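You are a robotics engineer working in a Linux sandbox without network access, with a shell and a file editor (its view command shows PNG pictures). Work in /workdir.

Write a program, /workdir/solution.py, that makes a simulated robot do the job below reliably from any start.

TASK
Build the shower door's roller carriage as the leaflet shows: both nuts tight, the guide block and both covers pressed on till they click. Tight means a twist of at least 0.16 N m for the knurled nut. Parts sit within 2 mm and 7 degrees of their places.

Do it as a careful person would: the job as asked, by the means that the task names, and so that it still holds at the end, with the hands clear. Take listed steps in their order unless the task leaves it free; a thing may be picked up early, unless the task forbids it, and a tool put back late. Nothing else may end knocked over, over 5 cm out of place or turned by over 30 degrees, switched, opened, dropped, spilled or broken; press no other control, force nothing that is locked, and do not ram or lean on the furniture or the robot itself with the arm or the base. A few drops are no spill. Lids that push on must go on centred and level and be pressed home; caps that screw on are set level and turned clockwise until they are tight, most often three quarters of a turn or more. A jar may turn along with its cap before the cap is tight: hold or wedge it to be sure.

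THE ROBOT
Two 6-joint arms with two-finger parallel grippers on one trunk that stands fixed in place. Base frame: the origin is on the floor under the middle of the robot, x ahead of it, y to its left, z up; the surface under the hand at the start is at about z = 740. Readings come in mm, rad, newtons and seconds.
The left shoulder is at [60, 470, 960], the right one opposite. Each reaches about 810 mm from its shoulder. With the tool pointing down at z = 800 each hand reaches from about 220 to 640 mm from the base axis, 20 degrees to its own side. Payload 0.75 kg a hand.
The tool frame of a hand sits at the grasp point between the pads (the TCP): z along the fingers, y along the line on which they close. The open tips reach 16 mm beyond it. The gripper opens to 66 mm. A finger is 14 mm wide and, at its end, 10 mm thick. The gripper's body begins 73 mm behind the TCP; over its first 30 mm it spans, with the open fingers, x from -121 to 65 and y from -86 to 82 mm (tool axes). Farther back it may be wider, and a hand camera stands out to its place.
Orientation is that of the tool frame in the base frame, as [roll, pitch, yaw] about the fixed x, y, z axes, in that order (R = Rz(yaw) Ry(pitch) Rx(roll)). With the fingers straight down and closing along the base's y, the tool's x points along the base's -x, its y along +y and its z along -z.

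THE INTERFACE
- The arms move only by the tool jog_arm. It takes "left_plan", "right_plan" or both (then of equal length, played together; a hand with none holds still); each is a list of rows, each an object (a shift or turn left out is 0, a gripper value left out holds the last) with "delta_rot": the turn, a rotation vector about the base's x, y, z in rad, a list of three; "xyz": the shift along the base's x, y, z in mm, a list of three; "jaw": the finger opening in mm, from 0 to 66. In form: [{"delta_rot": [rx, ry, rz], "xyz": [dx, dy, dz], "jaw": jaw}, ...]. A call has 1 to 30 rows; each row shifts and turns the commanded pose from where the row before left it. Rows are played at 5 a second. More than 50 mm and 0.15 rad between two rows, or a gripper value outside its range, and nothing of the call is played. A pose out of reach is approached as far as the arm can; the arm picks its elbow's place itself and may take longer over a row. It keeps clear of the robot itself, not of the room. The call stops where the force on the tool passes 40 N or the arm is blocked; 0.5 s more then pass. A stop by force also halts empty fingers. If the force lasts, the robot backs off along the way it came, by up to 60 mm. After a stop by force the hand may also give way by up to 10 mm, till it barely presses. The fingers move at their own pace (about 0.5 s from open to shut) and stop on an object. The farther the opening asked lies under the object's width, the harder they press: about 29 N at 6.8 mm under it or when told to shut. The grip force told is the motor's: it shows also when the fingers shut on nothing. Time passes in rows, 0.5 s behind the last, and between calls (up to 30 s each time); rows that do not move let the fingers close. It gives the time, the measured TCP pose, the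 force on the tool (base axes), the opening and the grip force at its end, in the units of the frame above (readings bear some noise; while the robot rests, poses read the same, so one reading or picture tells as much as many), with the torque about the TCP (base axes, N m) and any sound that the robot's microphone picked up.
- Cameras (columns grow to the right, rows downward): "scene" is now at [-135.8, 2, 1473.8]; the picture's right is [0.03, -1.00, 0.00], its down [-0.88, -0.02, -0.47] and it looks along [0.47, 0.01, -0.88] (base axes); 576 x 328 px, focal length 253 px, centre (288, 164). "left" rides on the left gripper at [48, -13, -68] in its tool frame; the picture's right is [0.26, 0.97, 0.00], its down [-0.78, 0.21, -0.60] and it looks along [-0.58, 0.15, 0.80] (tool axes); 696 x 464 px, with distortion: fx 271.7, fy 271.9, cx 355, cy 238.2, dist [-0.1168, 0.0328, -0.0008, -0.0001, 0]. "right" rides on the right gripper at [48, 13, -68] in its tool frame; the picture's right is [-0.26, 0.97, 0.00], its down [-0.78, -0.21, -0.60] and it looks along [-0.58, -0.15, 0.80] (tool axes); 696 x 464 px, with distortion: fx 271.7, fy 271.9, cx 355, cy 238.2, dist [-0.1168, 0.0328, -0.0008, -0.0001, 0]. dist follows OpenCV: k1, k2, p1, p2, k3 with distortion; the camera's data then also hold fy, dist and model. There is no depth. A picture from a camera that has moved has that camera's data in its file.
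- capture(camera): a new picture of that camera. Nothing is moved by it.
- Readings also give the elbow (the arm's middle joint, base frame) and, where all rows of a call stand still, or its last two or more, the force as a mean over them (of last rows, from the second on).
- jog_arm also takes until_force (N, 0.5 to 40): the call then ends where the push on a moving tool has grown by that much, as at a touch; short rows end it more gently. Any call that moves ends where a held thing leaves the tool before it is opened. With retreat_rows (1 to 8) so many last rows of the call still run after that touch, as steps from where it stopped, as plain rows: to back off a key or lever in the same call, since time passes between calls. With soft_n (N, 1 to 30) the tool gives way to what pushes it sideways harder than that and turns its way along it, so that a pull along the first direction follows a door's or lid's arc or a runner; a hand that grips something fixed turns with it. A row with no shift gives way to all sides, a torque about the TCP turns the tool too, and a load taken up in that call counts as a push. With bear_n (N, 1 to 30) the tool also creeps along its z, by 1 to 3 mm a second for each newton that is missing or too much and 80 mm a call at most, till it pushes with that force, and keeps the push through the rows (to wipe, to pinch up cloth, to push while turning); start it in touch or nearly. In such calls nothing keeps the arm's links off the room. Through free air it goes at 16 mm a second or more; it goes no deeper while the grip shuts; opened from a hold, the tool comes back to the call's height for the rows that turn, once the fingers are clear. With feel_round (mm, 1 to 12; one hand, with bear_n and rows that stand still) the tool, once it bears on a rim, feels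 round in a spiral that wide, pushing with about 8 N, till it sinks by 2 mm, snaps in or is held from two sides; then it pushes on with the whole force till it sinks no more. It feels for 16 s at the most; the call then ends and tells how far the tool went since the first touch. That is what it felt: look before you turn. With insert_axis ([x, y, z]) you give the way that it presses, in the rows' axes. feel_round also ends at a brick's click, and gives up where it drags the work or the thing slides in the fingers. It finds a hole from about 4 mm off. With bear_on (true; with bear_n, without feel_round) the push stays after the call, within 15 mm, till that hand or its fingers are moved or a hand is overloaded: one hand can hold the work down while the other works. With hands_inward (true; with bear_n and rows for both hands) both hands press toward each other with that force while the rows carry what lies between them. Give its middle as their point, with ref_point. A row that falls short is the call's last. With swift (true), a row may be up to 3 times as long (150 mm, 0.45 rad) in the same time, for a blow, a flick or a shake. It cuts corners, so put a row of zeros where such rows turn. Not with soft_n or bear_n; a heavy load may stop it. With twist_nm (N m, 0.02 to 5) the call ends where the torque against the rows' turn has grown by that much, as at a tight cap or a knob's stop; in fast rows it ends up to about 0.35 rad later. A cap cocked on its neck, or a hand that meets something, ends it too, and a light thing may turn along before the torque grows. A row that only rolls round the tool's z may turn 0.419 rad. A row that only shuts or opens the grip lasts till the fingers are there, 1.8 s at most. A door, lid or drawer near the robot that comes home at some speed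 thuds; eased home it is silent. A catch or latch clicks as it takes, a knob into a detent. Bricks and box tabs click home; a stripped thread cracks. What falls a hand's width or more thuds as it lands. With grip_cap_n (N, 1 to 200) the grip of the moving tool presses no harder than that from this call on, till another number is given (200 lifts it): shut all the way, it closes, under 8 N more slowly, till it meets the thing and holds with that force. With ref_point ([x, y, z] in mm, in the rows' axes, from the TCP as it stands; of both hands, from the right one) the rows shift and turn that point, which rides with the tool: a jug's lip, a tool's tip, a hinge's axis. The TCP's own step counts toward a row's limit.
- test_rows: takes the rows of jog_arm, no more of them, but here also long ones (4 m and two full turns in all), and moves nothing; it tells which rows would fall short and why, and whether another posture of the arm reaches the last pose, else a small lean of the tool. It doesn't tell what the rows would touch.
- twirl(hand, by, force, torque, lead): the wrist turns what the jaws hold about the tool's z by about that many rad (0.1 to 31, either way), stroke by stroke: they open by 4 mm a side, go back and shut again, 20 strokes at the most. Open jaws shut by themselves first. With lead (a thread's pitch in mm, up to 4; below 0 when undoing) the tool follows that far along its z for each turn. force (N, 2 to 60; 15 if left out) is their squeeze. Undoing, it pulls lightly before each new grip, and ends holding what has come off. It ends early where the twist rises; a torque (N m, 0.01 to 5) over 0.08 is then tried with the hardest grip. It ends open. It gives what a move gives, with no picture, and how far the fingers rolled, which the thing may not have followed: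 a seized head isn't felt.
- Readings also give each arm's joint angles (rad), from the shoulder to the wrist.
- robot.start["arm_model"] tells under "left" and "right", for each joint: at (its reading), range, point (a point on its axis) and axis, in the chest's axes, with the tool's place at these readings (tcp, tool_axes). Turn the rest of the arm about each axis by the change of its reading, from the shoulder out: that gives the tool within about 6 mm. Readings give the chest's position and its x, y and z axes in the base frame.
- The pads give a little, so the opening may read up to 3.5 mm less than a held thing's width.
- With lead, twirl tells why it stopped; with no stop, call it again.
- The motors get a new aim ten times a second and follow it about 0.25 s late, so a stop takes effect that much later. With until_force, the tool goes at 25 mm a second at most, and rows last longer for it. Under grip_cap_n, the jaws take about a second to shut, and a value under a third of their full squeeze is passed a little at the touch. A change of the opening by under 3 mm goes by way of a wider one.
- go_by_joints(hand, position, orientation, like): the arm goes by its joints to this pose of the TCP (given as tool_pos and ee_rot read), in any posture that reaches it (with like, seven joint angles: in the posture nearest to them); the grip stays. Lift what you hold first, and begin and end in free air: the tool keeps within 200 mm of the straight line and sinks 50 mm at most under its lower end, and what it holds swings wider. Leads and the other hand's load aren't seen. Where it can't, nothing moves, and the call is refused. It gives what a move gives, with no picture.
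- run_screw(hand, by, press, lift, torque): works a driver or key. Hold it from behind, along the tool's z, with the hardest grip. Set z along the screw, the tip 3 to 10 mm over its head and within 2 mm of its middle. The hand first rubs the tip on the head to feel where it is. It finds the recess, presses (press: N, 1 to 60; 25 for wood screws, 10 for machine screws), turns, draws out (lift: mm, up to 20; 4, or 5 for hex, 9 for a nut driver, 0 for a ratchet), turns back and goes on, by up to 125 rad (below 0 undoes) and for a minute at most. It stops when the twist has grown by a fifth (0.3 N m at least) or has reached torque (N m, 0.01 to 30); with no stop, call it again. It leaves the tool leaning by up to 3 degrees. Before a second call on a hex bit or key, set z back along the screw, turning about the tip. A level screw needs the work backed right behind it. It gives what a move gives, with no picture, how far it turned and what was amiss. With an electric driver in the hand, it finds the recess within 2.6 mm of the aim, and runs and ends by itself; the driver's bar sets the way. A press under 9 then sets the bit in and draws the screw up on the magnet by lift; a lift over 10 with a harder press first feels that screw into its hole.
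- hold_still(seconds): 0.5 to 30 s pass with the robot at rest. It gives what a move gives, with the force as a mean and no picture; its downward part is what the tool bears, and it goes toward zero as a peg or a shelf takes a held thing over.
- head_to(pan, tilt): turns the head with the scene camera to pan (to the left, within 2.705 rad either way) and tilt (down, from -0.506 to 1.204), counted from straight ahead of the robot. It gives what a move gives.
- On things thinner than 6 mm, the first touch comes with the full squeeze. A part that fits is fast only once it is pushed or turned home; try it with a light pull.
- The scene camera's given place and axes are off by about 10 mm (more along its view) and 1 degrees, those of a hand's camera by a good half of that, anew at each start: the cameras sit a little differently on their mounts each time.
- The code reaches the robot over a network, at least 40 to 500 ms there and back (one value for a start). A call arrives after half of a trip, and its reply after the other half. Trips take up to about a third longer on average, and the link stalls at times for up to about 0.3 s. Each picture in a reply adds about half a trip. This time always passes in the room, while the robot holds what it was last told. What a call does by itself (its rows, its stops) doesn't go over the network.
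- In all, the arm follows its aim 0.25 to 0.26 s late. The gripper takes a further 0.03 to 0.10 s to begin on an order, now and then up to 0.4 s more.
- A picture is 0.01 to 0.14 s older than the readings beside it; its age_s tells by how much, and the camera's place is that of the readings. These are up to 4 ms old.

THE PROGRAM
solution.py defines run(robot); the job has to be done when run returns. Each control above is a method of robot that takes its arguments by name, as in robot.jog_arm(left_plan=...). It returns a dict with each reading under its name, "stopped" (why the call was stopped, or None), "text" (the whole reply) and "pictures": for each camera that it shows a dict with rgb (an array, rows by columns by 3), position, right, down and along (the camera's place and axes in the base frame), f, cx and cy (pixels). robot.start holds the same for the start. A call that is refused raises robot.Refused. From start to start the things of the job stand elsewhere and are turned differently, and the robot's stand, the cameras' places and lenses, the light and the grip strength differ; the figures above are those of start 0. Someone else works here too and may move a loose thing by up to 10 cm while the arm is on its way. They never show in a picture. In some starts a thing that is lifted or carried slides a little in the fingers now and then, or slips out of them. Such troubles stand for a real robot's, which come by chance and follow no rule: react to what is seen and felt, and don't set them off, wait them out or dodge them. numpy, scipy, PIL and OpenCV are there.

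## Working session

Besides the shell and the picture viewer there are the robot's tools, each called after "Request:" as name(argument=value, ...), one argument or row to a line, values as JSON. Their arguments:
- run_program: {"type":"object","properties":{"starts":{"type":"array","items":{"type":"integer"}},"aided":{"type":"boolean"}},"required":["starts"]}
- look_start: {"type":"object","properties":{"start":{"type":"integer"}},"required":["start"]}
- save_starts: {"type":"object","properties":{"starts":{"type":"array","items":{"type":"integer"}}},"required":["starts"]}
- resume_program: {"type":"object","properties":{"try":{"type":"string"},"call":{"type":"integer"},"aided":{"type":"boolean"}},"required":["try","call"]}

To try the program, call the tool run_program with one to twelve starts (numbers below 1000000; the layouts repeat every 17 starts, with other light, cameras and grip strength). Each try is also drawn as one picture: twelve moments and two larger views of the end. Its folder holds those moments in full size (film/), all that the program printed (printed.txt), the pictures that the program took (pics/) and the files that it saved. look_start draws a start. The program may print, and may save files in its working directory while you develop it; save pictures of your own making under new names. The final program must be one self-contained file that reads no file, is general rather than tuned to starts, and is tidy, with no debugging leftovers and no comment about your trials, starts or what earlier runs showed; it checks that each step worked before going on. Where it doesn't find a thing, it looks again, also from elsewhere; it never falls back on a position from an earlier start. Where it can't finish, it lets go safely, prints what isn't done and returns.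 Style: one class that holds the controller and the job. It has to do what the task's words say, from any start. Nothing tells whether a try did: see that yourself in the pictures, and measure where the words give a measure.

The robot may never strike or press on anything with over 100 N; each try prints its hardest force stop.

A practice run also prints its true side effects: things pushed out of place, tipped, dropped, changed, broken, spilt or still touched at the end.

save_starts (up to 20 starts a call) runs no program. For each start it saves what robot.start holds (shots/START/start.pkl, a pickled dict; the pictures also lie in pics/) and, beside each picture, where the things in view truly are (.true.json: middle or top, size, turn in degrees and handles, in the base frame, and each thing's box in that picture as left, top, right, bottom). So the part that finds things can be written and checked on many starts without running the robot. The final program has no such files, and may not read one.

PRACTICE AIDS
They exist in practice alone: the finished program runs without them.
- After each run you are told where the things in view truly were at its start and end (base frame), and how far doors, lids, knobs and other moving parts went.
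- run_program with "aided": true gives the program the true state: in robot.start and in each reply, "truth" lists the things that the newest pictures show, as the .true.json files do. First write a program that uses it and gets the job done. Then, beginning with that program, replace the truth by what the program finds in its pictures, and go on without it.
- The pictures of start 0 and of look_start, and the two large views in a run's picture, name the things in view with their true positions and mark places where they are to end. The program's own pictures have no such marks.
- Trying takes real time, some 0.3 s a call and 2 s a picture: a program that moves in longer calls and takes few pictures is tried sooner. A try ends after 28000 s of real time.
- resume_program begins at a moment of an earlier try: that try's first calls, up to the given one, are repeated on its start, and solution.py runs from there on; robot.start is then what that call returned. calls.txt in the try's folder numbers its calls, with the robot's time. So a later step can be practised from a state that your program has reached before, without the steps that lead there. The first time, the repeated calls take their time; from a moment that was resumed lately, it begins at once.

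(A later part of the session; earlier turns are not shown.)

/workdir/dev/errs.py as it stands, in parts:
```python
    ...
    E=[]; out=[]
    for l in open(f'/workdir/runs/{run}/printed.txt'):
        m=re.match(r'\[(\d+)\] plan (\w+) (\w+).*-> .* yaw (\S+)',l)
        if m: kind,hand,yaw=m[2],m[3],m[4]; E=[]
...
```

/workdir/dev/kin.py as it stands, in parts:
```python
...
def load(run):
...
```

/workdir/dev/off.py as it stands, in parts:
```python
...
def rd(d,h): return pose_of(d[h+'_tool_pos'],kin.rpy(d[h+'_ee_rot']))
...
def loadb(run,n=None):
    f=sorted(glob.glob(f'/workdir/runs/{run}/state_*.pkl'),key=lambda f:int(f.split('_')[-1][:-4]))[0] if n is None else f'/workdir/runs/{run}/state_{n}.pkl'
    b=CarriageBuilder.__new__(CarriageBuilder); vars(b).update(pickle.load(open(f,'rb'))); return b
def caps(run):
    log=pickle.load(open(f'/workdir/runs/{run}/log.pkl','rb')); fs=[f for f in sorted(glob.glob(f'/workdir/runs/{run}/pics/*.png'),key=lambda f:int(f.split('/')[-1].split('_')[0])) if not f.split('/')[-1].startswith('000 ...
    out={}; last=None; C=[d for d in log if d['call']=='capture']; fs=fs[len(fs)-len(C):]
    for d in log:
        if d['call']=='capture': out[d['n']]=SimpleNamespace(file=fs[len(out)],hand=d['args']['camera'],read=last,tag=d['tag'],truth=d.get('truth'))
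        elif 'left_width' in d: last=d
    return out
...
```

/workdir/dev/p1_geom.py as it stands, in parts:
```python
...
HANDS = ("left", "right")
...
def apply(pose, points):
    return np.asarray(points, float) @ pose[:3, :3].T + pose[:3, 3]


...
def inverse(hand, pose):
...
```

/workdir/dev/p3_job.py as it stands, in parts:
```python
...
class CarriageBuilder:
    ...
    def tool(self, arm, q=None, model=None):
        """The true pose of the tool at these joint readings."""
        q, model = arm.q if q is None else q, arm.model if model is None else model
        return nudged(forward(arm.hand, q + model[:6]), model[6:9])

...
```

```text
truly, at the start (base frame, mm): carriage plate middle [305.0, -88.0, 768.0], turned -171.0 degrees; spacer ring middle [238.0, 170.0, 745.0], turned -117.0 degrees; ball bearing middle [340.0, 212.0, 747.0], turned -77.0 degrees; grooved wheel middle [467.0, -81.0, 749.0], turned -107.0 degrees; spacer ring middle [270.0, 22.0, 745.0], turned -30.0 degrees; ball bearing middle [399.0, 145.0, 747.0], turned -99.0 degrees; grooved wheel middle [444.0, -338.0, 749.0], turned 158.0 degrees; knurled nut middle [351.0, -213.0, 747.0], turned 84.0 degrees; axle cover middle [327.0, 116.0, 750.0], turned -92.0 degrees; knurled nut middle [403.0, 241.0, 747.0], turned 145.0 degrees; axle cover middle [503.0, 69.0, 750.0], turned 56.0 degrees; guide block middle [471.0, -146.0, 753.0], turned -65.0 degrees; leaflet middle [667.0, -53.0, 873.0], turned -89.0 degrees
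truly, at the end (base frame, mm): carriage plate middle [299.0, -99.0, 768.0], turned -175.0 degrees; grooved wheel middle [350.0, -96.0, 768.0], turned 167.0 degrees; grooved wheel middle [247.0, -105.0, 768.0], turned 129.0 degrees; axle cover middle [351.0, -96.0, 789.0], turned -100.0 degrees; knurled nut middle [247.0, -104.0, 781.0], turned 89.0 degrees; axle cover middle [247.0, -104.0, 789.0], turned 15.0 degrees; guide block middle [298.0, -83.0, 763.0], turned 94.0 degrees
06 -0.18] in tool [-4.54 -0.71 50.53]
[539] spot cover True m0.77 s1.00 [0.02 0.3 ] in tool [ 3.15  0.64 21.  ]
[541] settle 2 [ 0.68 -0.12 -4.  ] -> [-0.43  0.09 -2.08]
[542] shut True [ 3.41 -0.   23.62] tilt 0.4 w 34.2 g 27.8
[545] held cover m0.70 [ 2.46 -0.31 23.49] [-0.95 -0.31 -0.13  0.33  0.07  0.01] w 34.2
[545] plate ['m0.61 s0.45', 'm0.61 s0.45'] [-0.09 -0.04  0.24  0.03  0.11 -0.4 ]
[547] held cover m0.61 [ 2.62 -0.31 23.35] [ 0.16  0.   -0.13  0.47 -0.04  0.01] w 34.2
[550]   peck off [ 0.   -0.01 -5.92] Fz 5.3 true [ 0.2  -2.53] foot 43 tilt 1 plate [299.0, -98.0] -175.0
[550] enter cover True 3
[551] heard: snap
[551]   press 4.0 at [ 0.6   0.16 37.47] Fz 14.3 w 34.2 true [ 0.2  -0.53] foot 39 tilt 0 plate [299.0, -99.0] -175.0
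[555] plate ['m0.71 s0.59', 'm0.72 s0.59'] [-0.31 -0.47 -0.2   0.15  0.68  0.24]
[555] INSPECT cover True -> True foot 38.5 there calls 1 true [ 0.2  -0.53] foot 39 tilt 0 plate [299.0, -99.0] -175.0
[555] checkpoint ==== cover t=1234.5
[555] plan cover left [499.77  70.99] yaw 0.00 lean 0.12 gap 74.7 -> [342.   0.] yaw 0.00 gap 35.5
[558] spot cover True m0.90 s1.00 [ 1.02 -0.42] in tool [-2.97  0.8  53.29]
[561] spot cover True m0.58 s1.00 [0.9  0.21] in tool [ 2.66  0.84 24.78]
[562] shut True [ 3.61  0.   24.24] tilt 6.8 w 33.7 g 27.3
[565] held cover m0.72 [ 2.7   0.69 24.02] [-0.91  0.69 -0.22 -0.33 -0.87  0.67] w 33.7
[570] checkpoint ==== cover t=1272.4
[570] plan cover right [343.03  -1.96] yaw 0.00 lean 0.00 gap 25.5 -> (52.0, 0.0) yaw -0.52 gap 13.6
[573] spot cover True m0.79 s1.00 [-1.08  1.55] in tool [-2.99  1.76 52.61]
[576] spot cover True m0.69 s1.00 [ 0.3  -0.27] in tool [ 3.27 -0.79 24.62]
[577] shut True [ 3.86 -0.   23.9 ] tilt 0.2 w 34.5 g 27.6
[580] held cover m0.82 [ 3.74 -0.14 24.07] [-0.12 -0.14  0.17 -0.22  0.75 -0.01] w 34.5
[580] plate ['m0.66 s0.51', 'm0.65 s0.51'] [ 0.7  -0.14  0.41  0.2   0.   -0.53]
[582] held cover m0.88 [ 3.77 -0.12 24.17] [ 0.03  0.02  0.1  -0.02  0.39 -0.02] w 34.5
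[586]   peck off [ 0.26 -0.9  -6.91] Fz 5.3 true [-0.2  -0.47] foot 41 tilt 1 plate [299.0, -99.0] -175.0
[586] enter cover True 4
[587] heard: snap
[587]   press 4.0 at [ 0.33 -0.08 38.15] Fz 19.4 w 34.5 true [-0.2  -0.47] foot 39 tilt 0 plate [299.0, -99.0] -175.0
[591] plate ['m0.74 s0.98', 'm0.74 s0.98'] [ 0.02  0.07 -0.34  0.01 -0.    0.21]
[591] INSPECT cover True -> True foot 38.5 there calls 1 true [-0.2  -0.47] foot 39 tilt 0 plate [299.0, -99.0] -175.0
The carriage is built.
calls 592 cpu 167

start 15: the program ran to its end; ended at 1035 s after 536 calls; force stops 0; side effects: none; picture: runs/023_start15/film.png
truly, at the start (base frame, mm): carriage plate middle [402.0, 48.0, 768.0], turned -97.0 degrees; ball bearing middle [382.0, 415.0, 747.0], turned -167.0 degrees; grooved wheel middle [496.0, -49.0, 749.0], turned -10.0 degrees; spacer ring middle [347.0, -120.0, 745.0], turned 60.0 degrees; ball bearing middle [289.0, 88.0, 747.0], turned 35.0 degrees; grooved wheel middle [482.0, -152.0, 749.0], turned -165.0 degrees; knurled nut middle [446.0, -279.0, 747.0], turned 85.0 degrees; axle cover middle [505.0, 54.0, 750.0], turned -33.0 degrees; knurled nut middle [534.0, 123.0, 747.0], turned 14.0 degrees; axle cover middle [567.0, 32.0, 750.0], turned 166.0 degrees; guide block middle [277.0, -57.0, 753.0], turned 114.0 degrees
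truly, at the end (base frame, mm): carriage plate middle [398.0, 48.0, 768.0], turned -98.0 degrees; grooved wheel middle [406.0, 100.0, 768.0], turned 118.0 degrees; grooved wheel middle [394.0, -3.0, 768.0], turned -39.0 degrees; axle cover middle [406.0, 100.0, 789.0], turned 23.0 degrees; axle cover middle [392.0, -4.0, 789.0], turned 48.0 degrees; guide block middle [382.0, 50.0, 763.0], turned 172.0 degrees
ol [ 6.39  0.5  29.07]
[488] settle 1 [ 2.21 -1.97  4.17] -> [ 0.73 -0.76  1.1 ]
[489] shut True [ 1.21  0.   24.54] tilt 0.4 w 33.9 g 31.0
[492] held cover m0.61 [ 1.81  0.21 24.59] [0.6  0.21 0.04 0.21 0.12 0.03] w 33.9
[492] plate ['m0.63 s0.49', 'm0.64 s0.49'] [ 0.87  0.14 -0.42  0.1   0.03  1.2 ]
[494] held cover m0.76 [ 1.73  0.16 24.68] [-0.08 -0.04  0.09  0.22  0.22  0.03] w 33.9
[496]   peck off [-0.41  0.56 -8.39] Fz 6.0 true [0.76 0.51] foot 39 tilt 1 plate [398.0, 48.0] -98.0
[496] enter cover True 2
[497] heard: snap
[497]   press 4.0 at [ 0.2   0.13 38.94] Fz 16.0 w 33.9 true [0.76 0.51] foot 39 tilt 0 plate [398.0, 48.0] -98.0
[501] plate ['m0.71 s0.77', 'm0.71 s0.77'] [-1.21 -0.37 -0.32 -0.23  0.42 -0.71]
[501] INSPECT cover True -> True foot 38.5 there calls 1 true [0.76 0.51] foot 39 tilt 0 plate [398.0, 48.0] -98.0
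[501] checkpoint ==== cover t=966.2
[501] plan cover left [573.39  23.11] yaw 0.00 lean 0.48 gap 44.0 -> [519.14 168.  ] yaw 0.00 gap 21.5
[503] spot cover True m0.79 s1.00 [-0.23 -0.5 ] in tool [ 6.51 -0.81 66.85]
[506] spot cover True m0.90 s1.00 [0.45 0.18] in tool [ 6.33  1.4  27.34]
[507] settle 1 [-2.45  0.35  0.34] -> [-0.5  -0.81 -0.74]
[508] shut True [ 7.8   0.   24.98] tilt 26.7 w 33.9 g 29.6
[511] held cover m0.97 [ 7.96  0.28 24.98] [ 0.16  0.28 -0.    0.03  0.21 -0.22] w 33.9
[516] checkpoint ==== cover t=994.5
[516] plan cover left [519.59 167.48] yaw 0.00 lean 0.00 gap 36.7 -> (52.0, 0.0) yaw -1.83 gap 11.5
[518] spot cover True m1.00 s1.00 [-0.55 -0.21] in tool [ 3.24  0.98 60.57]
[520] settle 1 [ 2.67  0.47 -1.23] -> [-1.5   0.22 -1.25]
[522] spot cover True m0.71 s1.00 [0.02 0.17] in tool [ 3.64  0.48 26.11]
[523] shut True [ 4.08  0.   25.62] tilt 0.2 w 33.8 g 29.7
[526] held cover m0.69 [ 3.96  0.05 25.76] [-0.13  0.05  0.14  0.17  0.59  0.24] w 33.8
[526] plate ['m0.62 s0.58', 'm0.62 s0.58'] [ 0.77  0.18  0.79 -0.05 -0.04  0.08]
[528] held cover m1.00 [ 4.24  0.2  25.87] [0.28 0.15 0.11 0.02 0.58 0.03] w 33.8
[530] heard: snap
[530]   peck off [ -0.26  -0.26 -10.01] Fz 3.2 true [ 1.24 -0.51] foot 39 tilt 0 plate [398.0, 48.0] -98.0
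[530] enter cover True 2
[531]   press 4.0 at [-0.33 -0.19 37.84] Fz 18.0 w 33.8 true [ 1.24 -0.51] foot 39 tilt 0 plate [398.0, 48.0] -98.0
[535] plate ['m0.74 s0.76', 'm0.74 s0.76'] [ 0.21 -0.46 -0.11  0.16 -0.19 -0.27]
[535] INSPECT cover True -> True foot 38.5 there calls 1 true [ 1.24 -0.51] foot 39 tilt 0 plate [398.0, 48.0] -98.0
The carriage is built.
calls 536 cpu 142

start 16: the program ran to its end; ended at 1056 s after 515 calls; force stops 0; side effects: none; picture: runs/023_start16/film.png
truly, at the start (base frame, mm): carriage plate middle [343.0, 42.0, 768.0], turned 100.0 degrees; spacer ring middle [238.0, 181.0, 745.0], turned -12.0 degrees; ball bearing middle [441.0, 204.0, 747.0], turned -10.0 degrees; grooved wheel middle [491.0, 36.0, 749.0], turned 171.0 degrees; spacer ring middle [341.0, -225.0, 745.0], turned 56.0 degrees; ball bearing middle [398.0, -189.0, 747.0], turned -164.0 degrees; grooved wheel middle [357.0, -107.0, 749.0], turned -69.0 degrees; knurled nut middle [285.0, -179.0, 747.0], turned 146.0 degrees; axle cover middle [245.0, 77.0, 750.0], turned 40.0 degrees; knurled nut middle [556.0, 232.0, 747.0], turned 168.0 degrees; axle cover middle [464.0, -44.0, 750.0], turned 94.0 degrees; guide block middle [510.0, -100.0, 753.0], turned -161.0 degrees
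truly, at the end (base frame, mm): carriage plate middle [339.0, 39.0, 768.0], turned 95.0 degrees; grooved wheel middle [333.0, 91.0, 768.0], turned 145.0 degrees; grooved wheel middle [342.0, -13.0, 768.0], turned 80.0 degrees; knurled nut middle [343.0, -13.0, 781.0], turned 132.0 degrees; axle cover middle [333.0, 91.0, 789.0], turned -174.0 degrees; axle cover middle [343.0, -13.0, 789.0], turned 121.0 degrees; guide block middle [355.0, 41.0, 763.0], turned -173.0 degrees
-> True foot 34.0 there calls 1 true [-1.44 -0.28] foot 34 tilt 0 plate [340.0, 39.0] 96.0
[467] checkpoint ==== cover t=954.1
[467] plan cover left [251.46  74.46] yaw -1.83 lean 0.00 gap 11.0 -> (52.0, 0.0) yaw 0.52 gap 16.3
[471] spot cover True m0.54 s1.00 [ 0.05 -0.06] in tool [ 1.81  2.37 57.4 ]
[474] spot cover True m0.65 s1.00 [0.41 0.16] in tool [ 1.83  0.72 24.05]
[475] shut True [ 2.16  0.   23.68] tilt 0.3 w 33.9 g 27.6
[478] held cover m0.81 [ 1.49  0.15 23.76] [-0.66  0.15  0.08  0.04  0.64 -0.  ] w 33.9
[478] plate ['m0.52 s0.91', 'm0.52 s0.91'] [ 0.94  0.01  0.62 -0.15 -0.99  0.23]
[480] held cover m0.81 [ 1.57  0.12 23.73] [ 0.08 -0.03 -0.04  0.01 -0.02  0.01] w 33.9
[484]   peck off [ 1.8   0.44 -0.46] Fz 13.2 true [1.44 0.28] foot 48 tilt 1 plate [340.0, 39.0] 96.0
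[484]   wiggle off [ 1.8   0.44 -0.46]
[488]   peck off [-0.98  0.79 -7.65] Fz 3.8 true [-1.56  0.28] foot 40 tilt 3 plate [340.0, 39.0] 96.0
[488] enter cover True 8
[489] heard: snap
[489]   press 4.0 at [-0.37  0.52 37.74] Fz 17.8 w 33.5 true [-1.56  0.28] foot 39 tilt 0 plate [340.0, 39.0] 96.0
[493] plate ['m0.61 s0.55', 'm0.62 s0.55'] [-0.74  0.35 -0.09 -0.07 -0.9  -0.43]
[493] INSPECT cover True -> True foot 38.5 there calls 1 true [-0.56 -0.72] foot 39 tilt 0 plate [339.0, 40.0] 96.0
[493] checkpoint ==== cover t=1011.9
[493] plan cover right [470.51 -49.05] yaw -0.52 lean 0.00 gap 47.0 -> (-52.0, 0.0) yaw -0.26 gap 21.7
[496] spot cover True m0.92 s1.00 [-0.71  0.01] in tool [-0.91  2.67 50.46]
[496] new parts [('cover', array([693.05,  79.42]), 0.09), ('block', array([689.24,  42.32]), 0.12)]
[499] spot cover True m0.83 s1.00 [ 0.27 -0.16] in tool [ 3.89 -0.52 24.68]
[500] shut True [ 3.67 -0.   24.08] tilt 0.3 w 33.5 g 27.5
[503] held cover m0.91 [ 3.98 -0.2  24.08] [ 0.31 -0.2   0.    0.26  0.42 -0.01] w 33.5
[503] plate ['m0.63 s0.82', 'm0.63 s0.82'] [-0.32  0.19  0.05  0.31 -0.44  0.51]
[505] held cover m0.72 [ 4.09 -0.21 24.06] [ 0.11 -0.01 -0.02  0.17 -0.04 -0.03] w 33.5
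[509]   peck off [ 0.13 -0.94 -6.82] Fz 5.2 true [-1.44 -1.28] foot 41 tilt 1 plate [339.0, 40.0] 96.0
[509] enter cover True 4
[510] heard: snap
[510]   press 4.0 at [ 0.09 -0.64 38.28] Fz 11.8 w 33.5 true [-1.44 -0.28] foot 38 tilt 1 plate [339.0, 39.0] 96.0
[514] plate ['m0.66 s0.60', 'm0.65 s0.60'] [ 0.23 -0.23 -0.81  0.17 -0.74 -0.09]
[514] INSPECT cover True -> True foot 38.5 there calls 1 true [-0.53 -0.2 ] foot 39 tilt 0 plate [339.0, 39.0] 95.0
The carriage is built.
calls 515 cpu 132
```

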